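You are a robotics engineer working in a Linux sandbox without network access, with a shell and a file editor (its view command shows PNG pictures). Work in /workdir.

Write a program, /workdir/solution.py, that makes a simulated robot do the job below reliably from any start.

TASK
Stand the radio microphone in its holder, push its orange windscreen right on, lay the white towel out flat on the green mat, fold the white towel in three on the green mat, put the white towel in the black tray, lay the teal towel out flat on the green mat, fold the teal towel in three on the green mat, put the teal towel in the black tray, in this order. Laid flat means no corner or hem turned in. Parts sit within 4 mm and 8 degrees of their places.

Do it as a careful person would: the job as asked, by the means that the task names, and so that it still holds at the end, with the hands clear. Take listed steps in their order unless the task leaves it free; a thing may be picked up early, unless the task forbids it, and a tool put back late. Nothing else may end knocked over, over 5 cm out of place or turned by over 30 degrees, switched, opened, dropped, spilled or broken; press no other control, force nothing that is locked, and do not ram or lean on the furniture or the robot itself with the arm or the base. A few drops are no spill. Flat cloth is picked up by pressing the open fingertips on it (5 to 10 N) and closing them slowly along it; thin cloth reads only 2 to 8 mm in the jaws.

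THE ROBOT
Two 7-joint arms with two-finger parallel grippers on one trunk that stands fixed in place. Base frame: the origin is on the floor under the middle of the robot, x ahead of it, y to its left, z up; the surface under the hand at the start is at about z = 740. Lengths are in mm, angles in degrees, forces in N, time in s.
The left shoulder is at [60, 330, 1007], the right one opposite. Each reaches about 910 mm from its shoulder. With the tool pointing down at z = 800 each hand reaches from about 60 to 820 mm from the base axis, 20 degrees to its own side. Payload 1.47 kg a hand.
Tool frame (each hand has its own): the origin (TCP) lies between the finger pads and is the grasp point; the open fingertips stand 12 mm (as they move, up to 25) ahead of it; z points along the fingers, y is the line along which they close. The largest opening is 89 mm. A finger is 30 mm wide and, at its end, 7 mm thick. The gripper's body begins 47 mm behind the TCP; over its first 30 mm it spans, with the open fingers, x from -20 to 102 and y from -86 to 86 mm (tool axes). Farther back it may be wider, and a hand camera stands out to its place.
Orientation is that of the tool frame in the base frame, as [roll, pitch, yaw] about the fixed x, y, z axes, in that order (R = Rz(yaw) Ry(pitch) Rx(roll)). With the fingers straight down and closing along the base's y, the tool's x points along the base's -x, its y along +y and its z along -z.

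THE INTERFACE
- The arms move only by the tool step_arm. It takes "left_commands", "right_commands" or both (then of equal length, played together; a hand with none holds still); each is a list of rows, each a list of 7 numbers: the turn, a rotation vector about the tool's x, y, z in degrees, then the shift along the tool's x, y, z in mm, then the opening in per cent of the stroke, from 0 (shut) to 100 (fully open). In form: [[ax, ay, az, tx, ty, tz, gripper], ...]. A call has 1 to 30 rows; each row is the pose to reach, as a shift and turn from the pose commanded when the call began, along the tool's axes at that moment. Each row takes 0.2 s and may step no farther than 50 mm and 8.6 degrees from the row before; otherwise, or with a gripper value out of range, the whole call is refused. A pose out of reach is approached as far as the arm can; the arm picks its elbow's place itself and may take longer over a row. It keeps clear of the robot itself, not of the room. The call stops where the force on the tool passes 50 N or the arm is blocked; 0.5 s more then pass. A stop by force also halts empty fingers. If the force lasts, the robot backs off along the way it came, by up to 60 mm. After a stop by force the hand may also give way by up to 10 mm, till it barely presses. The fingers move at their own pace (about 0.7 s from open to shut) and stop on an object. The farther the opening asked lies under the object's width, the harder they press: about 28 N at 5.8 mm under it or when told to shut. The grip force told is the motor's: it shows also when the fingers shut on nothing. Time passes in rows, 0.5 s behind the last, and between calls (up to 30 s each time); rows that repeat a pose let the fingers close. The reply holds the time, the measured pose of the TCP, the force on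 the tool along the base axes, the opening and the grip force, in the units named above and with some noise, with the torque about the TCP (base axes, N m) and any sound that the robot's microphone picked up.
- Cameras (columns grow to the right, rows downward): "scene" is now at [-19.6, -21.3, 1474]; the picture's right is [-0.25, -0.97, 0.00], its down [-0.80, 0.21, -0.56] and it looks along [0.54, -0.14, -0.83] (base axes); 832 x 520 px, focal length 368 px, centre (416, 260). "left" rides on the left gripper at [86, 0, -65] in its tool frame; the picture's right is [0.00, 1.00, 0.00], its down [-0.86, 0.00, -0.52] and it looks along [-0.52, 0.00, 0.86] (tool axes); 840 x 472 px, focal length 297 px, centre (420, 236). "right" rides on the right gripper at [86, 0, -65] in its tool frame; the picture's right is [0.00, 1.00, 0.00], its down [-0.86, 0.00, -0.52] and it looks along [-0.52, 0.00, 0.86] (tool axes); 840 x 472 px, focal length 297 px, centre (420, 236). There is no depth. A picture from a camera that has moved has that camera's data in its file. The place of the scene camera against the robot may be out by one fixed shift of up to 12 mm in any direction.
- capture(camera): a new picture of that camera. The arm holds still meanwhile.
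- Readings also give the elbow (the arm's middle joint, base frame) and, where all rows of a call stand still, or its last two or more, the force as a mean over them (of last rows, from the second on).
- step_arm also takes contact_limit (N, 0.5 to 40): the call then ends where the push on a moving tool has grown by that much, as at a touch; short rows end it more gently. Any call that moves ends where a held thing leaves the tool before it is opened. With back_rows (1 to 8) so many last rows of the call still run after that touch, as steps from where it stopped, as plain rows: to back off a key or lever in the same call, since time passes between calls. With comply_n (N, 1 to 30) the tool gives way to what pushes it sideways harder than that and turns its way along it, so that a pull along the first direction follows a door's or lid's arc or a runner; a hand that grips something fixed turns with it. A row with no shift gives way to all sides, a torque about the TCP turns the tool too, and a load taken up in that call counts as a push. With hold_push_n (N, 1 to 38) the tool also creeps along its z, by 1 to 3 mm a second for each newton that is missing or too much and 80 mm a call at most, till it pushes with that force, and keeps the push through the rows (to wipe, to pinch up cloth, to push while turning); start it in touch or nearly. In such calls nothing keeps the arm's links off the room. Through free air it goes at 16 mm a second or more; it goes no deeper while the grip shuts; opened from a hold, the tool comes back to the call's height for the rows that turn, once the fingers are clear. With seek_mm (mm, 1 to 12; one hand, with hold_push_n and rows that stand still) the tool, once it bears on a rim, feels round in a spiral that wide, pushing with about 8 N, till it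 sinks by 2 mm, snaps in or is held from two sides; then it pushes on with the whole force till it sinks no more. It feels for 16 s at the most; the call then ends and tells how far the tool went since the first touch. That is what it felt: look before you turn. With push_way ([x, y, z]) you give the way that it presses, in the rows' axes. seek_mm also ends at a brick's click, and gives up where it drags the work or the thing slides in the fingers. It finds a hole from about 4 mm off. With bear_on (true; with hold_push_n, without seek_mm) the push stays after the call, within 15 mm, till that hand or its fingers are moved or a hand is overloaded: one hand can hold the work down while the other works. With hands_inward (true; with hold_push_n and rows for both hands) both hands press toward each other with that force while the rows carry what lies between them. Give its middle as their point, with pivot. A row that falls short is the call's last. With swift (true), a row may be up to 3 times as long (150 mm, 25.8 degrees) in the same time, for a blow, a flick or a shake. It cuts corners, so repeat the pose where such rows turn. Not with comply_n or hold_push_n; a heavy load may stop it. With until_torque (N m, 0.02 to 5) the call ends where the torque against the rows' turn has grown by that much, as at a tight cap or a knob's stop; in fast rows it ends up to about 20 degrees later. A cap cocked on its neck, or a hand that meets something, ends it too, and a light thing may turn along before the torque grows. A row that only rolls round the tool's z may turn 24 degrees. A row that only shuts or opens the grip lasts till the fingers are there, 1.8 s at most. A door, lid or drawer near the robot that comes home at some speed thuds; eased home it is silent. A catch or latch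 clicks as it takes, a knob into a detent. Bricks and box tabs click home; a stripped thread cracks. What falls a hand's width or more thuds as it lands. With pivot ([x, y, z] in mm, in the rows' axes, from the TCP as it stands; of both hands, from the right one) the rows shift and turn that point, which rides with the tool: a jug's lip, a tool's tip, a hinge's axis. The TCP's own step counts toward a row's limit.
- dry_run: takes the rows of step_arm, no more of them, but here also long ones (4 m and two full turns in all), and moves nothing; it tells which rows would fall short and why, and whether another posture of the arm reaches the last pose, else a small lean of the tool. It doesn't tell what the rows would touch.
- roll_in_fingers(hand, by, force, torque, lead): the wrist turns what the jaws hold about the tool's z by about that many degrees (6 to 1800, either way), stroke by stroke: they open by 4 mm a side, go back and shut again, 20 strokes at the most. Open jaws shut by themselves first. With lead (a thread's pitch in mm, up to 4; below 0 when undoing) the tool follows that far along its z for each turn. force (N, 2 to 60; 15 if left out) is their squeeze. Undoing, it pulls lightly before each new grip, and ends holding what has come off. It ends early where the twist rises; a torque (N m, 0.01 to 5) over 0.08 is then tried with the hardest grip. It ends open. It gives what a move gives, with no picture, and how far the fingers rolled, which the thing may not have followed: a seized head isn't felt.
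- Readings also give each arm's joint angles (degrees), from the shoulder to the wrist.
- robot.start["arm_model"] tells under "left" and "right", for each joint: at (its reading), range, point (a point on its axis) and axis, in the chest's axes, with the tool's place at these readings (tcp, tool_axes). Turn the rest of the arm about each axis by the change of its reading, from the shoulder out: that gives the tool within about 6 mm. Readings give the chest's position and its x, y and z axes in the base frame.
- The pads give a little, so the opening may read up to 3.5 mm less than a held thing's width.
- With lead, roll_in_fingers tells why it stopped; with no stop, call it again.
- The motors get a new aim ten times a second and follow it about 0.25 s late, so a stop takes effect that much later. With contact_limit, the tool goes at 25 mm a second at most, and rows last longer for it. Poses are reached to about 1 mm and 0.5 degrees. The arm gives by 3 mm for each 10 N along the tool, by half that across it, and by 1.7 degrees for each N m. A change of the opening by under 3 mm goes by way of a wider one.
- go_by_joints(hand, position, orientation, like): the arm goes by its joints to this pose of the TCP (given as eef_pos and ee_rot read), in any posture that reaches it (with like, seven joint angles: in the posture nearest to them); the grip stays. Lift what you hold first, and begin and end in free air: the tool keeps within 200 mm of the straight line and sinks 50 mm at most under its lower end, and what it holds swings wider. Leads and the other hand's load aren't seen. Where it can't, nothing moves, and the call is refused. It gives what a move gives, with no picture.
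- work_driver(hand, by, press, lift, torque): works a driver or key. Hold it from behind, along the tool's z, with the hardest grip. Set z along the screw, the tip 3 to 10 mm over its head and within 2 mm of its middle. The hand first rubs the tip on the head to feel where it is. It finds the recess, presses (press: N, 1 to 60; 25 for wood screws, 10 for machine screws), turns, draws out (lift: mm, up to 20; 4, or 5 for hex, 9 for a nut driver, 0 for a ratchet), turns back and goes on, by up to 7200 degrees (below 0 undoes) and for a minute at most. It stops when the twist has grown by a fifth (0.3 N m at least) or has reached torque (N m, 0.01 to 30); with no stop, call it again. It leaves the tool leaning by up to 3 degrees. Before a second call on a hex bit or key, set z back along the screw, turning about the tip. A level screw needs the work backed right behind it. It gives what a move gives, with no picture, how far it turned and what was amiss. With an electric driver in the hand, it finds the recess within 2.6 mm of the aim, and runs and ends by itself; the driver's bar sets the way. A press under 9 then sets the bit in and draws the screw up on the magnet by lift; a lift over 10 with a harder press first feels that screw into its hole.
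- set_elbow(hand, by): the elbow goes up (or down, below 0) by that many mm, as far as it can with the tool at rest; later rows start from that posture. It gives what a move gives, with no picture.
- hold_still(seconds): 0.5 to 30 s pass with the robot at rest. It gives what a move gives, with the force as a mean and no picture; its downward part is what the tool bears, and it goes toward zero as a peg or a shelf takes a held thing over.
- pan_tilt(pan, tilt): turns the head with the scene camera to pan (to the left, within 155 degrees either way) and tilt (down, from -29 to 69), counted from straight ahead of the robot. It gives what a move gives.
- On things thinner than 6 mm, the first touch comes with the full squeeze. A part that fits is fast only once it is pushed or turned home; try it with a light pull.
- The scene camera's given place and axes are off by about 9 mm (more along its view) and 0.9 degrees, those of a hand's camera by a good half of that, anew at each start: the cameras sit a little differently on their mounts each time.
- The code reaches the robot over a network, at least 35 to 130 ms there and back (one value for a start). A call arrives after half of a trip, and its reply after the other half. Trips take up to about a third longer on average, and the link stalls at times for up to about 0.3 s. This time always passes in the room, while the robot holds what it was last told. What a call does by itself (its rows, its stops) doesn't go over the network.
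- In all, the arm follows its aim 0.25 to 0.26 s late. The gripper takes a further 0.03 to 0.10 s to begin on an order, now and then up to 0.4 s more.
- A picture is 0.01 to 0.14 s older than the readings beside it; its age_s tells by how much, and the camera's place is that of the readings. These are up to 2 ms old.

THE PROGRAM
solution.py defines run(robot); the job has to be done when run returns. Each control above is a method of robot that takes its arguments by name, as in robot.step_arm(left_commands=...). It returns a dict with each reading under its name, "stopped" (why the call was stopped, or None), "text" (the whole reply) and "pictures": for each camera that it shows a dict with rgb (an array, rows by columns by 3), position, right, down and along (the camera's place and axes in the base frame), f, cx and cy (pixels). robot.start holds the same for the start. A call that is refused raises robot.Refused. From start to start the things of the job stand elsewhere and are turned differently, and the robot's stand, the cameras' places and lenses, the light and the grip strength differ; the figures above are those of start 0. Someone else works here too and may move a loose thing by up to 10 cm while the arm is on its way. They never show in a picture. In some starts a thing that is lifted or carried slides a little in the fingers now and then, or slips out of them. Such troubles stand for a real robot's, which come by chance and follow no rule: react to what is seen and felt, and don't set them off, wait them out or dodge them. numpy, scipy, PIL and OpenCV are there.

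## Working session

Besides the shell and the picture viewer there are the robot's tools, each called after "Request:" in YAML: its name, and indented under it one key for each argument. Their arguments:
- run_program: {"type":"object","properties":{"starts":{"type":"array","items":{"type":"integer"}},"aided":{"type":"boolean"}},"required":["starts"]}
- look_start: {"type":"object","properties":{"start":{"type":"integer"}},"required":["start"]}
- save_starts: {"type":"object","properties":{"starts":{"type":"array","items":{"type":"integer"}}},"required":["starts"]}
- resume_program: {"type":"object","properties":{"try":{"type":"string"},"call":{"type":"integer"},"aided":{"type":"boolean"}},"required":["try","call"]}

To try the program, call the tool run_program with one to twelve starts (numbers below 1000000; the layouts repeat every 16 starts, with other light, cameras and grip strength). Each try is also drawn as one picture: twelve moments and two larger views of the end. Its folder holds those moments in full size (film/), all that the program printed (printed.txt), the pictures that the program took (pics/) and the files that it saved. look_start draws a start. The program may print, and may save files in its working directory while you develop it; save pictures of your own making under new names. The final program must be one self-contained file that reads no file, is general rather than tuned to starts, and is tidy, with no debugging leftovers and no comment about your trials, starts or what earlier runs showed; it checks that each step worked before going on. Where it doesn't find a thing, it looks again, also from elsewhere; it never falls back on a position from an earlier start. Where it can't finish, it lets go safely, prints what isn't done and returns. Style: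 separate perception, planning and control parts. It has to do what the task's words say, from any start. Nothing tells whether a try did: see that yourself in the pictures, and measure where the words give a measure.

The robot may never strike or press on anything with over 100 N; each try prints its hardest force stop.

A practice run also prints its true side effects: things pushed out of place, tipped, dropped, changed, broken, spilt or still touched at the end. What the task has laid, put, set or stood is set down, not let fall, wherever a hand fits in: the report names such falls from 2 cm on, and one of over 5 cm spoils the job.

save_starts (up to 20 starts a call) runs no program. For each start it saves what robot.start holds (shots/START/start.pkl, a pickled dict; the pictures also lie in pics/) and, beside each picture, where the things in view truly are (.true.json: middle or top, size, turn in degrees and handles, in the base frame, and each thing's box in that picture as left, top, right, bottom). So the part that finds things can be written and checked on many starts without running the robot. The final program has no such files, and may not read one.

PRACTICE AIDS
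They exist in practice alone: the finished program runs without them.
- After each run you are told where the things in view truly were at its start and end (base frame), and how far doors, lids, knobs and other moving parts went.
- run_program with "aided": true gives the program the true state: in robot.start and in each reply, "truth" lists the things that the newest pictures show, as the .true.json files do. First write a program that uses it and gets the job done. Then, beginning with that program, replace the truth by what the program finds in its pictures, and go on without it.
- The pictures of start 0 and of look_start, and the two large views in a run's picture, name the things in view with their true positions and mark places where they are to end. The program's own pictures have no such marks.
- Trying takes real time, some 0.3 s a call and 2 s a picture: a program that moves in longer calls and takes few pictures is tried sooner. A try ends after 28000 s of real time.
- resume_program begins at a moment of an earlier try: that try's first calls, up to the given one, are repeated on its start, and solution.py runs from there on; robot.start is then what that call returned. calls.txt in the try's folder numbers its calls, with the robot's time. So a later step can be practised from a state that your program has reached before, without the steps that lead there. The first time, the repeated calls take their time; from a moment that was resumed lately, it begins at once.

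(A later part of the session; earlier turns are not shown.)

```bash
cd /workdir && ls && wc -l src/*.py && cat build.sh && cat src/a_head.py
```

```text
__pycache__
build.sh
dev.py
fake.py
lg.py
mont.py
mv.py
nv.py
ov.py
pics
runs
shots
sm.py
solution.py
src
start0
t1.py
t2.py
t3.py
t4.py
t5.py
tmp
   153 src/a_head.py
   117 src/b1_mat.py
   186 src/b2_towel.py
   245 src/b3_parts.py
   113 src/b_view.py
    60 src/base0.py
    89 src/c1_station.py
   272 src/c3_towel.py
   132 src/c_arms.py
    54 src/dbg.py
    22 src/e1.py
    32 src/e2.py
    52 src/e3.py
    14 src/e4.py
     9 src/e4b.py
    32 src/e5.py
    29 src/kin0.py
    91 src/p1_towel.py
   205 src/p2_parts.py
    73 src/p_kin.py
  1980 total
#!/bin/bash
# usage: build.sh main.py [dbg.py]  -> solution.py
cd /workdir/src; cat a_head.py b_view.py b[0-9]_*.py p_kin.py p[0-9]_*.py c_arms.py c[0-9]_*.py "$@" > ../solution.py; python3 -m py_compile ../solution.py
"""Set up a radio microphone, then lay out, fold and stow two towels, with two arms.

The file has five parts: geometry, perception (pictures in, places out), planning
(places in, poses out), control (poses in, robot calls out) and the job itself.
Lengths are in mm, angles in degrees, forces in N; places are in the base frame.
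"""
import itertools
from dataclasses import dataclass

import cv2
import numpy as np
from scipy import ndimage
from scipy.optimize import least_squares
from scipy.spatial.transform import Rotation

HANDS = ("left", "right")
SIDE = {"left": 1.0, "right": -1.0}
OTHER = {"left": "right", "right": "left"}
AHEAD, LEFT, UP = np.eye(3)

TABLE_Z = 740.0
STROKE = 89.0            # largest opening of the jaws
TIP = 25.0               # the shut fingertips stand this far ahead of the TCP
HAND_CAMERA = np.array([86.0, 0.0, -65.0])
FINGER_ROW = 272         # a hand camera sees its own open fingers from this row down
MAT_SIZE = np.array([430.0, 520.0])
TOWEL_SIDE = 300.0


class Trouble(Exception):
    """A step cannot be done as planned."""


class OutOfReach(Trouble):
    """The arms cannot take the planned way."""


# ----------------------------------------------------------------------------
# Geometry
# ----------------------------------------------------------------------------

def norm(v):
    return np.linalg.norm(v, axis=-1)


def unit(v):
    v = np.asarray(v, float)
    return v / np.maximum(norm(v), 1e-9)[..., None]


def angle_between(a, b):
    return np.degrees(np.arccos(np.clip(np.sum(unit(a) * unit(b), axis=-1), -1, 1)))


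def azimuth(v):
    return np.degrees(np.arctan2(v[1], v[0]))


def heading(degrees):
    return np.array([np.cos(np.radians(degrees)), np.sin(np.radians(degrees)), 0.0])


def wrap(degrees, period=360.0):
    return (degrees + period / 2) % period - period / 2


def at_height(p, z):
    return np.array([p[0], p[1], z], float)


def level(v):
    return at_height(v, 0.0)


def turn(rotation_vector):
    return Rotation.from_rotvec(rotation_vector, degrees=True).as_matrix()


def turn_vector(matrix):
    return Rotation.from_matrix(matrix).as_rotvec(degrees=True)


def swing(a, b):
    """The shortest rotation vector that takes direction a to direction b."""
    return unit(np.cross(a, b)) * angle_between(a, b)


def tool_axes(fingers, camera_side):
    """Tool orientation with z along `fingers` and x toward `camera_side`."""
    z = unit(fingers)
    x = unit(camera_side - z * np.dot(camera_side, z))
    return np.column_stack([x, np.cross(z, x), z])


def pointing_down(camera_azimuth, lean=0.0):
    """Fingers down, then swung by `lean` toward the camera's side."""
    return tool_axes(-UP, heading(camera_azimuth)) @ turn([0, lean, 0])


def hand_boxes(width):
    """The hand as boxes (low corner, high corner) in tool axes: four for the fingers, three for the body."""
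    half, tip = width / 2, TIP - 13 * (width / STROKE) ** 3.5
    fingers = np.array([[(-15, half, -5), (15, half + 9, tip)], [(-16, half, -47), (16, half + 22, -5)]])
    body = [[(-20, -half - 42, -77), (20, half + 42, -47)], [(20, -30, -110), (110, 30, -47)],
            [(-40, -58, -190), (45, 58, -77)]]
    return np.vstack([fingers, np.sort(fingers * [1, -1, 1], axis=1), body])


def box_corners(boxes):
    return np.array([list(itertools.product(*box.T)) for box in boxes])


@dataclass
class Pose:
    p: np.ndarray
    R: np.ndarray

    def shifted(self, by):
        return Pose(self.p + by, self.R)

    def backed(self, distance):
        return self.shifted(-distance * self.R[:, 2])

    def at_height(self, z):
        return Pose(at_height(self.p, z), self.R)

    def turned(self, rotation_vector, about):
        T = turn(rotation_vector)
        return Pose(about + T @ (self.p - about), T @ self.R)

    def to_base(self, point):
        return self.p + point @ self.R.T

    def to_tool(self, point):
        return (point - self.p) @ self.R

    @property
    def tip(self):
        return self.p + TIP * self.R[:, 2]


def tip_pose(tip, R):
    """The pose that puts the shut fingertips at `tip`."""
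    return Pose(tip - TIP * R[:, 2], R)


def between(a, b, fractions, extra_roll=0.0):
    """Poses on the straight way from a to b; `extra_roll` of 360 rolls the other way round."""
    tilt = swing(a.R[:, 2], b.R[:, 2])
    roll = turn_vector((turn(tilt) @ a.R).T @ b.R)[2] + extra_roll
    return [Pose(a.p + f * (b.p - a.p), turn(f * tilt) @ a.R @ turn(f * roll * UP)) for f in fractions]
```

```bash
cd /workdir && cat src/b_view.py src/b3_parts.py
```

```text
# ----------------------------------------------------------------------------
# Perception: cameras and colours
# ----------------------------------------------------------------------------

@dataclass
class Patch:
    """A level rectangle of the table as a picture: rows run along x, columns along y."""
    origin: np.ndarray
    shape: tuple
    step: float = 1.0

    @classmethod
    def around(cls, centre, size, step=1.0):
        size = np.broadcast_to(size, 2)
        return cls(np.asarray(centre[:2]) - size / 2, tuple((size / step).astype(int) + 1), step)

    def place(self, cells, z=TABLE_Z):
        xy = self.origin + np.asarray(cells, float) * self.step
        return np.concatenate([xy, np.full(xy.shape[:-1] + (1,), z)], axis=-1)

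    def places(self, z=TABLE_Z):
        return self.place(np.moveaxis(np.indices(self.shape), 0, -1), z)

    def read(self, image, places):
        cells = (np.asarray(places)[..., :2] - self.origin) / self.step
        return sample(image, cells[..., ::-1])


def sample(image, pixels):
    """Values of a one-channel image at (column, row) places between its pixels."""
    pixels = np.asarray(pixels, float)
    values = ndimage.map_coordinates(np.asarray(image, np.float32), pixels.reshape(-1, 2).T[::-1],
                                     order=1, mode="nearest")
    return values.reshape(pixels.shape[:-1])


class View:
    """One picture with its camera; `mount` corrects the camera's turn and shift, `cast` its colours."""

    def __init__(self, camera, picture, mount=np.zeros(6), cast=(0.0, 0.0)):
        self.camera = camera
        self.rgb = np.asarray(picture["rgb"])
        axes = np.column_stack([picture[name] for name in ("right", "down", "along")])
        self.given = Pose(np.array(picture["position"], float), turn(turn_vector(axes)))
        self.focal = picture["f"]
        self.centre = np.array([picture["cx"], picture["cy"]]) - 0.5
        self.remount(mount)
        smooth = cv2.GaussianBlur(self.rgb.astype(np.float32), (0, 0), 0.7)
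        red, green, blue = np.moveaxis(np.log(smooth + 4), -1, 0)
        self.smooth = smooth
        self.brightness = smooth.mean(axis=-1)
        self.redness, self.blueness = red - green - cast[0], blue - green - cast[1]
        self.blind = np.zeros(self.brightness.shape, np.uint8)

    def blank_out(self, corners):
        """Marks what a convex piece of the robot covers."""
        if np.min(self.pose.to_tool(corners)[:, 2]) > 10:
            cv2.fillConvexPoly(self.blind, cv2.convexHull(np.round(self.project(corners)).astype(np.int32)), 1)

    def remount(self, mount):
        self.pose = Pose(self.given.to_base(mount[3:]), self.given.R @ turn(mount[:3]))

    def project(self, points):
        local = (np.asarray(points) - self.pose.p) @ self.pose.R
        return self.centre + self.focal * local[..., :2] / np.maximum(local[..., 2:], 1.0)

    def shows(self, points, margin=3):
        pixels = self.project(points)
        return np.all((pixels >= margin) & (pixels < np.array(self.rgb.shape[1::-1]) - margin), axis=-1)

    def rays(self, pixels):
        offsets = (np.asarray(pixels, float) - self.centre) / self.focal
        return unit(np.concatenate([offsets, np.ones(offsets.shape[:-1] + (1,))], axis=-1) @ self.pose.R.T)

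    def on_level(self, pixels, z):
        rays = self.rays(pixels)
        return self.pose.p + rays * (z - self.pose.p[2]) / np.minimum(rays[..., 2:], -1e-3)

    def from_above(self, image, patch, z=TABLE_Z, outside=np.nan):
        pixels = self.project(patch.places(z)).astype(np.float32)
        return cv2.remap(np.asarray(image, np.float32), pixels, None, cv2.INTER_LINEAR, borderValue=[outside] * 4)


def disc(radius):
    return cv2.getStructuringElement(cv2.MORPH_ELLIPSE, (2 * radius + 1, 2 * radius + 1))


def opened(mask, radius):
    return cv2.morphologyEx(mask.astype(np.uint8), cv2.MORPH_OPEN, disc(radius)) > 0


def closed(mask, radius):
    return cv2.morphologyEx(mask.astype(np.uint8), cv2.MORPH_CLOSE, disc(radius)) > 0


def grown(mask, radius):
    return cv2.dilate(mask.astype(np.uint8), disc(radius)) > 0


def blobs(mask, least_area):
    """The connected parts of a mask, largest first."""
    _, labels, stats, _ = cv2.connectedComponentsWithStats(mask.astype(np.uint8), connectivity=4)
    areas = stats[1:, cv2.CC_STAT_AREA]
    return [labels == 1 + index for index in np.argsort(-areas) if areas[index] >= least_area]


def depth_inside(mask):
    """Distance to the mask's edge in pixels, positive inside."""
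    inside, outside = (cv2.distanceTransform(part.astype(np.uint8), cv2.DIST_L2, cv2.DIST_MASK_PRECISE)
                       for part in (mask, ~mask))
    return np.clip(np.where(mask, inside - 0.5, 0.5 - outside), -1e3, 1e3)


# ----------------------------------------------------------------------------
# Perception: microphone, holder and windscreen, which are all round about one axis
# ----------------------------------------------------------------------------

# Profiles: (height above the foot, radius)
HOLDER = np.array([(0, 39.5), (2, 40), (8, 40), (10, 38.5), (10.1, 21), (50.5, 21), (52, 20)])
MICROPHONE = np.array([(0, 13), (2, 15), (184, 15), (190, 11)], float)
WINDSCREEN = np.array([(0, 17.2), (1.5, 19.8), (5, 21.6), (13, 23.7), (24, 25.2), (33, 25.2), (44, 22.7),
                       (51, 17.8), (55, 11.3), (57, 3)])
BAND_AT = 106.0          # the middle of the microphone's orange band, from its tail
BOARD_SIZE = np.array([150.0, 230.0])
BOARD_TOP = TABLE_Z + 9


@dataclass
class Part:
    foot: np.ndarray
    axis: np.ndarray
    profile: np.ndarray

    def at(self, height):
        return self.foot + height * self.axis

    @property
    def length(self):
        return self.profile[-1, 0]

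    @property
    def centre(self):
        return self.at(self.length / 2)

    @property
    def top(self):
        return self.at(self.length)

    @property
    def tilt(self):
        return angle_between(self.axis, UP)

    @property
    def frame(self):
        return Pose(self.foot, tool_axes(self.axis, np.eye(3)[np.argmin(abs(self.axis))]))

    def shifted(self, by):
        return Part(self.foot + by, self.axis, self.profile)

    def carried(self, start, end):
        """Where it is after the hand that holds it has gone from one pose to another."""
        return Part(end.to_base(start.to_tool(self.foot)), end.R @ start.R.T @ self.axis, self.profile)

    def rings(self, spacing=4.0, count=48):
        """Places on its surface, ring by ring from the foot up."""
        heights = np.union1d(self.profile[:, 0], np.arange(0, self.length, spacing))
        radii = np.interp(heights, *self.profile.T)
        spokes = np.array([heading(angle) for angle in np.arange(count) * 360 / count]) @ self.frame.R.T
        return self.foot + heights[:, None, None] * self.axis + radii[:, None, None] * spokes

    def extent(self, directions):
        """How far it reaches along each direction."""
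        along = (directions @ self.axis)[:, None]
        across = np.sqrt(np.maximum(1 - along ** 2, 0))
        return directions @ self.foot + np.max(along * self.profile[:, 0] + across * self.profile[:, 1], axis=1)


def orangeness(view):
    """Above zero on the windscreen and on the microphone's band."""
    return np.minimum(view.redness - 0.2, -0.33 - view.blueness)


def darkness(view):
    return (view.brightness < 62) & (abs(view.redness) < 0.11)


def agreed(views, masks, patch, z):
    """Where on a level all views that look there, and at least two, have their mask set."""
    above = np.array([view.from_above(np.where(view.blind, np.nan, mask), patch, z)
                      for view, mask in zip(views, masks)])
    return ~np.any(above < 0.5, axis=0) & (np.sum(above > 0.5, axis=0) >= 2)


def silhouette_edges(view, part, reach):
    """Places on the part's silhouette, with the outward normal and the nearest strong edge of the picture."""
    rings = part.rings()
    pixels = view.project(rings)
    low = pixels.min(axis=(0, 1)) - 3
    canvas = np.zeros(np.minimum(pixels.max(axis=(0, 1)) - low + 4, 1500).astype(int)[::-1], np.uint8)
    for pair in zip(pixels, pixels[1:]):
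        cv2.fillConvexPoly(canvas, cv2.convexHull(np.round(np.vstack(pair) - low).astype(np.int32)), 1)
    contours, _ = cv2.findContours(canvas, cv2.RETR_EXTERNAL, cv2.CHAIN_APPROX_NONE)
    if not contours:
        return np.zeros((0, 3)), np.zeros((0, 2)), np.zeros((0, 2))
    contour = ndimage.gaussian_filter1d(max(contours, key=len)[:, 0] + low, 2.0, axis=0, mode="wrap")
    normals = unit(np.roll(contour, -1, axis=0) - np.roll(contour, 1, axis=0))[:, ::-1] * [-1, 1]
    every = slice(None, None, max(2, len(contour) // 90))
    contour, normals, pixels = contour[every], normals[every], pixels.reshape(-1, 2)
    nearest = np.argmin(norm(pixels - (contour + 12 * normals)[:, None]) + 0.2 * norm(pixels - contour[:, None]), axis=1)
    places, pixels = rings.reshape(-1, 3)[nearest], pixels[nearest]
    span = max(2.5, reach * view.focal / norm(part.centre - view.pose.p))
    offsets = np.arange(-span - 1, span + 1.1, 0.5)
    probes = pixels[:, None] + offsets[:, None] * normals[:, None]
    red, green, blue = (np.gradient(sample(view.smooth[..., channel], probes), axis=1) for channel in range(3))
    change = np.sqrt(green ** 2 + 4 * (red - blue) ** 2)
    if part.profile is HOLDER:
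        change = np.maximum(green, 0)
    peak = np.argmax((change * np.exp(-(offsets / span) ** 2))[:, 2:-2], axis=1) + 2
    near = np.abs(np.arange(len(offsets)) - peak[:, None]) <= 4
    strength = np.max(change * near, axis=1)
    weights = np.maximum(change - 0.6 * strength[:, None], 1e-9) * near
    edges = pixels + (weights @ offsets / weights.sum(axis=1))[:, None] * normals
    edges[strength < 1.2] = np.nan
    visible = view.shows(places, margin=span + 2) & (sample(view.blind, probes[:, abs(offsets) < 4]).max(axis=1) == 0)
    return places[visible], normals[visible], edges[visible]


def fit_to_edges(part, views, reaches=(14, 11, 9, 6, 4, 2.5, 2.5), jaws=None):
    """Moves the part till its silhouettes lie on edges of the pictures. Also gives the share that does.

    `jaws` is the pose of a hand that holds the part midway between its fingers.
    """
    for reach in reaches:
        matches = [(view, *silhouette_edges(view, part, reach)) for view in views]
        start = Pose(part.centre, part.frame.R)
        centred = np.array([part.centre] * 2 if part.profile is WINDSCREEN else [part.foot, part.top])

        def moved(values):
            return Pose(start.p + values[:3], start.R @ turn(np.r_[values[3:], 0]))

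        def misfit(values):
            end = moved(values)
            errors = [values / 30, jaws.to_tool(end.to_base(start.to_tool(centred)))[:, 1] if jaws else np.zeros(2)]
            for view, places, normals, edges in matches:
                pixels = np.sum((view.project(end.to_base(start.to_tool(places))) - edges) * normals, axis=1)
                errors.append(np.nan_to_num(pixels, nan=9) * min(1, norm(start.p - view.pose.p) / view.focal))
            return np.concatenate(errors)

        result = least_squares(misfit, np.zeros(5), loss="cauchy", f_scale=reach / 3)
        part = part.carried(start, moved(result.x))
    return part, np.sum(np.abs(result.fun[7:]) < 1.0) / max(len(result.fun) - 7, 40)


def tangent_planes(view, likeness, place, radius):
    """Normals of planes through the camera that touch the coloured patch around `place`."""
    middle = unit(place - view.pose.p)
    size = int(min(300, 5 * radius * view.focal / max((place - view.pose.p) @ view.pose.R[:, 2], 40)))
    steps = np.arange(-size, size + 1) / 2
    pixels = view.project(place) + np.stack(np.meshgrid(steps, steps), axis=-1)
    aside = norm(np.cross(view.rays(pixels), place - view.pose.p))
    patches = [patch for patch in blobs(opened((sample(likeness, pixels) > 0) & (aside < 1.6 * radius), size // 20), 200)
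               if aside[patch].min() < radius / 2]
    if not patches or not view.shows(place):
        return np.zeros((0, 3))
    rim = pixels[patches[0] & ~ndimage.binary_erosion(patches[0])]
    rays = view.rays(rim)
    sides = np.array([heading(angle) for angle in range(0, 360, 8)]) @ tool_axes(middle, view.pose.R[:, 0]).T
    spreads = (rays @ sides.T) / (rays @ middle)[:, None]
    outermost = spreads.argmax(axis=0)
    whole = view.shows(view.pose.p + 100 * rays[outermost], 2) & (sample(grown(view.blind, 2), rim[outermost]) == 0)
    return unit(sides - spreads.max(axis=0)[:, None] * middle)[whole]


def fit_windscreen(views, centre, axes):
    """The windscreen near `centre` that best fits its orange silhouettes, trying each of `axes`; or None."""
    planes = [tangent_planes(view, orangeness(view), centre, 34) for view in views]
    if sum(len(normals) > 20 for normals in planes) < 2:
        return None
    normals = np.vstack(planes)
    eyes = np.repeat([view.pose.p for view in views], [len(part) for part in planes], axis=0)
    sharpness = 250 / np.maximum(norm(eyes - centre), 200)

    def placed(values):
        return Part(values[:3] - 28.5 * unit(values[3:]), unit(values[3:]), WINDSCREEN)

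    def misfit(values):
        return np.r_[sharpness * (placed(values).extent(normals) - np.sum(normals * eyes, axis=1)), norm(values[3:]) - 30]

    best = min((least_squares(misfit, np.r_[centre, 30 * axis], loss="cauchy", f_scale=0.7, max_nfev=25)
                for axis in axes), key=lambda result: result.cost)
    return placed(best.x) if np.median(np.abs(best.fun)) < 1.0 else None


def find_windscreen(views, patch):
    spots = blobs(opened(agreed(views, [orangeness(view) > 0 for view in views], patch, TABLE_Z + 32), 5), 120)
    axes = unit([corner for corner in itertools.product((-1, 0, 1), repeat=3) if np.abs(corner).sum() % 2])
    guesses = (fit_windscreen(views, patch.place(np.argwhere(spot).mean(axis=0), TABLE_Z + 32), axes) for spot in spots)
    return best_fit(filter(None, guesses), views)


def best_fit(guesses, views, least_share=0.5, jaws=None):
    """The best of the fits that start from these guesses, or None if none is good."""
    best = None
    for guess in guesses:
        part, share = fit_to_edges(guess, views, jaws=jaws)
        FIT(part, share)
        if share > least_share:
            best, least_share = part, share
        if share > 0.75:
            break
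    return best


def with_neighbours(part):
    return [part] + [part.shifted(12 * heading(angle)) for angle in (180, 0, 90, 270)]


def find_holder(views, patch):
    dark = agreed(views, [closed(darkness(view), 4) for view in views], patch, TABLE_Z + 20)
    base = disc(int(38 / patch.step)).astype(np.float32)
    filled = cv2.filter2D(dark.astype(np.float32), -1, base / base.sum())
    peaks = np.argwhere((filled > 0.35) & (filled == ndimage.maximum_filter(filled, len(base))))
    peaks = sorted(peaks, key=lambda cell: -filled[tuple(cell)])[:4]
    return best_fit([guess for cell in peaks
                     for guess in with_neighbours(Part(patch.place(cell, TABLE_Z + 7), UP, HOLDER))], views, 0.6)


def find_lying_microphone(views, patch):
    """The microphone by its orange band, with the dark head on one side and the light body on the other."""
    z = BOARD_TOP + 13
    ways = np.array([heading(angle) for angle in range(0, 360, 3)])
    body, head = (np.linspace(*ends, 10)[:, None, None] * ways for ends in ((-90, 30), (55, 78)))
    guesses = []
    for spot in blobs(agreed(views, [grown(orangeness(view) > 0, 6) for view in views], patch, z + 14), 15):
        band = patch.place(np.argwhere(spot).mean(axis=0), z)
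        scores = np.zeros(len(ways))
        for view in views:
            light, dark = (np.log(sample(view.brightness, view.project(band + places + 6 * UP)) + 5).mean(axis=0)
                           for places in (body, head))
            tint = sample(np.hypot(view.redness, view.blueness), view.project(band + body + 6 * UP))
            scores += np.minimum(light - dark, 0.7) - 6 * np.minimum(tint, 0.15).mean(axis=0)
        scores = ndimage.gaussian_filter1d(scores, 1.5, mode="wrap")
        guesses += [(scores[index], Part(band - BAND_AT * ways[index], ways[index], MICROPHONE))
                    for index in np.flatnonzero(scores == ndimage.maximum_filter1d(scores, 15, mode="wrap"))]
    return best_fit([guess for _, guess in sorted(guesses, key=lambda guess: -guess[0])[:3]], views)


def find_board(views, patch):
    """The blue board that the microphone lay on."""
    blue = [(abs(view.redness + 0.15) < 0.07) & (view.blueness > 0.02) for view in views]
    votes = sum(view.from_above(mask, patch, BOARD_TOP, outside=0) > 0.5 for view, mask in zip(views, blue))
    parts = blobs(closed(opened(votes >= 2, 2), 12), 12000 / patch.step ** 2)
    if not parts:
        return None
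    found = Rectangle.enclosing(patch.place(np.argwhere(parts[0])))
    return Rectangle(found.centre, found.yaw, BOARD_SIZE[::1 if found.size[0] < found.size[1] else -1])
```

```bash
cd /workdir && cat src/p_kin.py src/p2_parts.py
```

```text
# ----------------------------------------------------------------------------
# Planning: what the arms can reach
# ----------------------------------------------------------------------------

class Chain:
    """Kinematics of one arm; predicts how it follows a list of tool poses."""

    def __init__(self, model, chest_position, chest_axes):
        chest = np.array(chest_axes, float).T
        self.reference = np.array(model["at"], float)
        self.axes = unit(np.array(model["axis"]) @ chest.T)
        self.points = np.array(model["point"]) @ chest.T + chest_position
        self.tool = Pose(chest @ model["tcp"] + chest_position,
                         turn(turn_vector(chest @ np.array(model["tool_axes"]).T)))
        self.low, self.high = (np.array(model["range"], float) + [4, -4]).T
        self.low[3], self.high[3] = 30.0, 179.0      # the elbow is never quite straight
        self.high[5] = 135.0                         # the gripper keeps off the forearm
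        self.shoulder = self.points[0]

    def forward(self, joints):
        R, t, points, axes = np.eye(3), np.zeros(3), [], []
        turns = turn(self.axes * (joints - self.reference)[:, None])
        for T, axis, point in zip(turns, self.axes, self.points):
            points.append(R @ point + t)
            axes.append(R @ axis)
            t = t + R @ (point - T @ point)
            R = R @ T
        return Pose(R @ self.tool.p + t, R @ self.tool.R), np.array(points), np.array(axes)

    def solve(self, goal, joints):
        """The joint angles nearest to `joints` that reach `goal`, or None."""
        for _ in range(25):
            pose, points, axes = self.forward(joints)
            error = np.r_[(goal.p - pose.p) / 300, np.radians(turn_vector(goal.R @ pose.R.T))]
            if norm(error) < 3e-3:
                return joints
            J = np.vstack([np.cross(axes, pose.p - points).T / 300, axes.T])
            step = self._damped_step(J, error)
            stuck = np.where(step > 0, joints >= self.high, joints <= self.low)
            if stuck.any():
                step = self._damped_step(J * ~stuck, error)
            joints = np.clip(joints + step * min(1, 20 / np.abs(step).max()), self.low, self.high)
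        return None

    @staticmethod
    def _damped_step(J, error):
        return np.degrees(J.T @ np.linalg.solve(J @ J.T + 2e-3 * np.eye(6), error))

    def follow(self, poses, joints):
        for pose in poses:
            joints = self.solve(pose, joints)
            if joints is None:
                break
        return joints

    def route(self, start, goals, joints, empty=False):
        """For each leg its extra roll, and the last joints; or None. Only an empty hand rolls the long way round."""
        rolls = []
        for goal in goals:
            whole = turn_vector(start.R.T @ goal.R)
            ways = [0.0] + ([-360.0 * np.sign(whole[2])] if empty and abs(whole[2]) > 30 else [])
            for extra in ways:
                count = int(max(norm(goal.p - start.p) / 60, abs(norm(whole) - abs(extra)) / 12)) + 1
                end = self.follow(between(start, goal, np.arange(1, count + 1) / count, extra), joints)
                if end is not None and abs(end[6]) < max(163, abs(joints[6]) + 1):
                    break
            else:
                return None
            rolls.append(extra)
            start, joints = goal, end
        return rolls, joints


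# ----------------------------------------------------------------------------
# Planning: picking up and placing the microphone's parts
# ----------------------------------------------------------------------------

SOCKET_FLOOR = 10.0      # the microphone stands this far above the holder's foot
COVER_DEPTH = 45.0       # the windscreen goes this far over the microphone's head
HOVER = 22.0             # a part waits this far above its counterpart
STAND_OFF = 85.0         # the hand waits this far behind a grasp
READY_JOINTS = np.array([0.0, -18, 0, 116, 0, 72, 0])


@dataclass
class Transfer:
    """How one hand takes a part, carries it through `way` and lets it go at `release`."""
    hand: str
    width: float
    grasp: Pose
    way: list
    release: Pose


class Room:
    """What stands in the way of a hand that handles `part`."""

    FARTHEST = 950.0

    def __init__(self, part, others, board):
        self.part, self.board = part, board
        self.places = np.vstack([other.rings(8, 16).reshape(-1, 3) for other in others if other is not part])

    def ground(self, places):
        return np.where(self.board.margin(places) > -3, BOARD_TOP, TABLE_Z)

    def has_space(self, pose, width, margin):
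        boxes = hand_boxes(width)
        corners, local = pose.to_base(box_corners(boxes)), pose.to_tool(self.places)[:, None]
        return (np.min(corners[..., 2] - self.ground(corners)) > 1 and corners[..., 0].max() < self.FARTHEST
                and norm(local - np.clip(local, boxes[:, 0], boxes[:, 1])).min() > margin)

    def distance_to_rod(self, first, last):
        return norm(self.places - np.linspace(first, last, 12)[:, None]).min()

    def passage(self, chain, joints, poses, width, margin, held_at=None):
        """The joints after going through `poses`, or None if the arm cannot or something is in the way."""
        for start, goal in zip(poses, poses[1:]):
            for pose in between(start, goal, np.linspace(1, 0, int(norm(goal.p - start.p) / 30) + 1, endpoint=False)):
                if not self.has_space(pose, width, margin):
                    return None
                if held_at:
                    part = self.part.carried(held_at, pose)
                    radius = min(part.profile[:, 1].max(), part.length / 2)
                    if self.distance_to_rod(part.at(radius), part.at(part.length - radius)) < radius + margin:
                        return None
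            route = chain.route(start, [goal], joints)
            if route is None:
                return None
            joints = route[1]
            elbow, wrist = chain.forward(joints)[1][[3, 5]]
            if wrist[2] < TABLE_Z + 85 or abs(joints[4]) > 130 or self.distance_to_rod(elbow, wrist) < 75:
                return None
        return joints

    def first_feasible(self, chains, transfers):
        grasped = {}
        for transfer in transfers:
            chain, grasp, width = chains[transfer.hand], transfer.grasp, transfer.width
            if not self.has_space(transfer.release, width, 4):
                continue
            key = transfer.hand, width, grasp.p.tobytes(), grasp.R.tobytes()
            if key not in grasped:
                grasped[key] = self._reach(chain, grasp, width)
            joints = grasped[key]
            if joints is not None:
                joints = self.passage(chain, joints, [grasp, transfer.way[0]], width, 2)
            if joints is not None:
                joints = self.passage(chain, joints, transfer.way, width, 8, held_at=grasp)
            last = [transfer.way[-1], transfer.release, transfer.release.backed(STAND_OFF)]
            if joints is not None and self.passage(chain, joints, last, width, 4) is not None:
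                return transfer
        return None

    def _reach(self, chain, grasp, width):
        if norm(grasp.backed(250).p - chain.shoulder) > 730 or not self.has_space(grasp, width, 4):
            return None
        ready, near = chain.forward(READY_JOINTS)[0], grasp.backed(STAND_OFF)
        joints = self.passage(chain, READY_JOINTS, [ready, near], width, 15)
        return None if joints is None else self.passage(chain, joints, [near, grasp], width, 4)


def standing_in(holder):
    return Part(holder.at(SOCKET_FLOOR), holder.axis, MICROPHONE)


def seated_on(microphone):
    return Part(microphone.at(microphone.length - COVER_DEPTH), microphone.axis, WINDSCREEN)


def placing(grasp, part, goal, facing=None):
    """The hand's pose that brings the part to `goal`, turned about the part's axis to the azimuth `facing`."""
    pose = grasp.turned(swing(part.axis, goal.axis), part.foot).shifted(goal.foot - part.foot)
    if facing is None:
        return pose
    return pose.turned(wrap(facing - azimuth(np.cross(UP, pose.R[:, 1]))) * goal.axis, goal.foot)


def gripping(place, R, lowest):
    """The pose that has `place` well between the pads, with the fingertips no lower than `lowest`."""
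    overhang = 15 * abs(R[2, 0]) + 30 * abs(R[2, 1])
    return Pose(place, R).backed(max(10, TIP - (place[2] - lowest - overhang) / max(-R[2, 2], 0.1)))


def microphone_grasps(microphone, leans):
    down = unit(microphone.axis[2] * microphone.axis - UP)
    for roll, width, lean, along in itertools.product((0, 7, -7, 13, -13), (54, 44), leans, (88, 76, 138)):
        R = turn(roll * microphone.axis) @ tool_axes(down, microphone.axis) @ turn([0, -lean, 0])
        place = microphone.at(along)
        grasp = gripping(place, R, place[2] - 12.5)
        if norm(grasp.p - place) < 21:
            yield grasp, width


def standing_transfers(microphone, holder, shoulder):
    """Takes the lying microphone from above, camera toward its head, and tips it up."""
    outward = azimuth(holder.foot - shoulder)
    turning = Pose(at_height(shoulder + 540 * heading(outward), 925), pointing_down(outward, 10))
    for (grasp, width), aside in itertools.product(microphone_grasps(microphone, (20, 15, 5)), (0, 20, -20, 40)):
        release = placing(grasp, microphone, standing_in(holder), outward + aside)
        hover = release.shifted((holder.length - SOCKET_FLOOR + HOVER) * holder.axis)
        yield Transfer("right", width, grasp, [grasp.shifted(65 * UP - 10 * AHEAD), turning, hover], release)


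def windscreen_grasps(windscreen, shoulder):
    """Grasps across the windscreen's middle with the jaws level, as (pose, lean), the easiest first."""
    outward = azimuth(windscreen.centre - shoulder)
    ways = itertools.product(range(-160, 161, 10), range(-20, 61, 10))
    for aside, lean in sorted(ways, key=lambda way: abs(way[0]) + 1.5 * abs(way[1] - 42)):
        yield gripping(windscreen.centre, pointing_down(outward + aside, lean), windscreen.centre[2] - 22), lean


def covering_transfers(windscreen, microphone, shoulder):
    outward, goal = azimuth(microphone.top - shoulder), seated_on(microphone)
    for (grasp, lean), aside in itertools.product(windscreen_grasps(windscreen, shoulder), (0, 20, -20)):
        toward_camera, sideways, ahead = windscreen.axis @ grasp.R
        if abs(sideways) > (0.3 if windscreen.tilt < 30 else 0.1) or toward_camera < 0.3 or ahead > 0.05:
            continue
        release = placing(grasp, windscreen, goal, outward + aside)
        hover = release.shifted((COVER_DEPTH + HOVER) * microphone.axis)
        spoke = level(grasp.p - shoulder)
        nearer = shoulder + unit(spoke) * min(norm(spoke), 660)
        rising = Pose(at_height(nearer, hover.p[2] + 10), pointing_down(azimuth(spoke), max(lean, 10)))
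        yield Transfer("right", 76, grasp, [grasp.shifted(40 * UP), rising, hover], release)


def staging(hand, width, grasp, release):
    """A transfer to a place on the table, over the low things on it."""
    return Transfer(hand, width, grasp, [grasp.at_height(850), release.at_height(850)], release)


def windscreen_staging_transfers(windscreen, place, shoulders):
    """Brings the windscreen to `place`: upright if it can, else lying so that it is easily taken, else as it is."""
    handy = azimuth(place - shoulders["right"])
    for wanted, hand in itertools.product((0, 90, windscreen.tilt), reversed(HANDS)):
        outward = azimuth(place - shoulders[hand])
        for grasp, own_lean in windscreen_grasps(windscreen, shoulders[hand]):
            in_hand = windscreen.axis @ grasp.R
            error, lean = min((abs(angle_between(pointing_down(0, lean) @ in_hand, UP) - wanted)
                               + 0.02 * abs(lean - own_lean), lean) for lean in range(-20, 61, 5))
            for aside in (0, 45, -45, 90, -90, 135, -135) if error < (6 if wanted == 0 else 12) else ():
                R = pointing_down(outward + aside, lean)
                if wanted == 90 and abs(wrap(azimuth(R @ in_hand) - handy)) > 110:
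                    continue
                part = windscreen.carried(grasp, Pose(place, R))
                yield staging(hand, 76, grasp, Pose(place + (TABLE_Z + part.extent(-UP[None])[0]) * UP, R))


def microphone_staging_transfers(microphone, place):
    """Lays the microphone down at `place` with its head to the right or ahead."""
    for hand, flip, facing in itertools.product(reversed(HANDS), (0, 180), (-90, 0, 90)):
        for grasp, width in microphone_grasps(microphone, (0,)):
            grasp = grasp.turned(flip * grasp.R[:, 2], grasp.p)
            goal = Part(place + 15 * UP - 95 * heading(facing), heading(facing), MICROPHONE)
            turned = grasp.turned(wrap(facing - azimuth(microphone.axis)) * UP, grasp.p)
            yield staging(hand, width, grasp, placing(turned, microphone.carried(grasp, turned), goal))


def stands_firm(holder, board):
    return holder.tilt < 3 and not -38 < board.margin(holder.foot) < 18


def levelling_transfers(holder, room, shoulder):
    """Sets the holder on the nearest level spot: well on the board, or clear of it."""
    spots = Patch.around(holder.foot, 92, step=2).places().reshape(-1, 3)
    inside, distances = room.board.margin(spots), norm(level(spots - holder.centre))
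    free = norm((spots[:, None] - room.places)[..., :2]).min(axis=1)
    costs = distances + np.maximum(70 - free, 0) + np.where(inside > 0, 1.5 * np.maximum(32 - inside, 0), 0)
    usable = np.flatnonzero(((inside > 22) | (inside < -46)) & (free > 48) & (distances < 46))
    outward = azimuth(holder.foot - shoulder)
    for index, aside, lean in itertools.product(usable[np.argsort(costs[usable])][:30:10], (0, 20, -20, 40), (30, 45)):
        R = turn(swing(UP, holder.axis)) @ pointing_down(outward + aside, lean)
        grasp = Pose(holder.at(37), R).backed(10)
        release = placing(grasp, holder, Part(at_height(spots[index], room.ground(spots[index])), UP, HOLDER))
        lifted = grasp.at_height(BOARD_TOP + 66)
        yield Transfer("right", 66, grasp, [lifted, release.at_height(lifted.p[2])], release)
```

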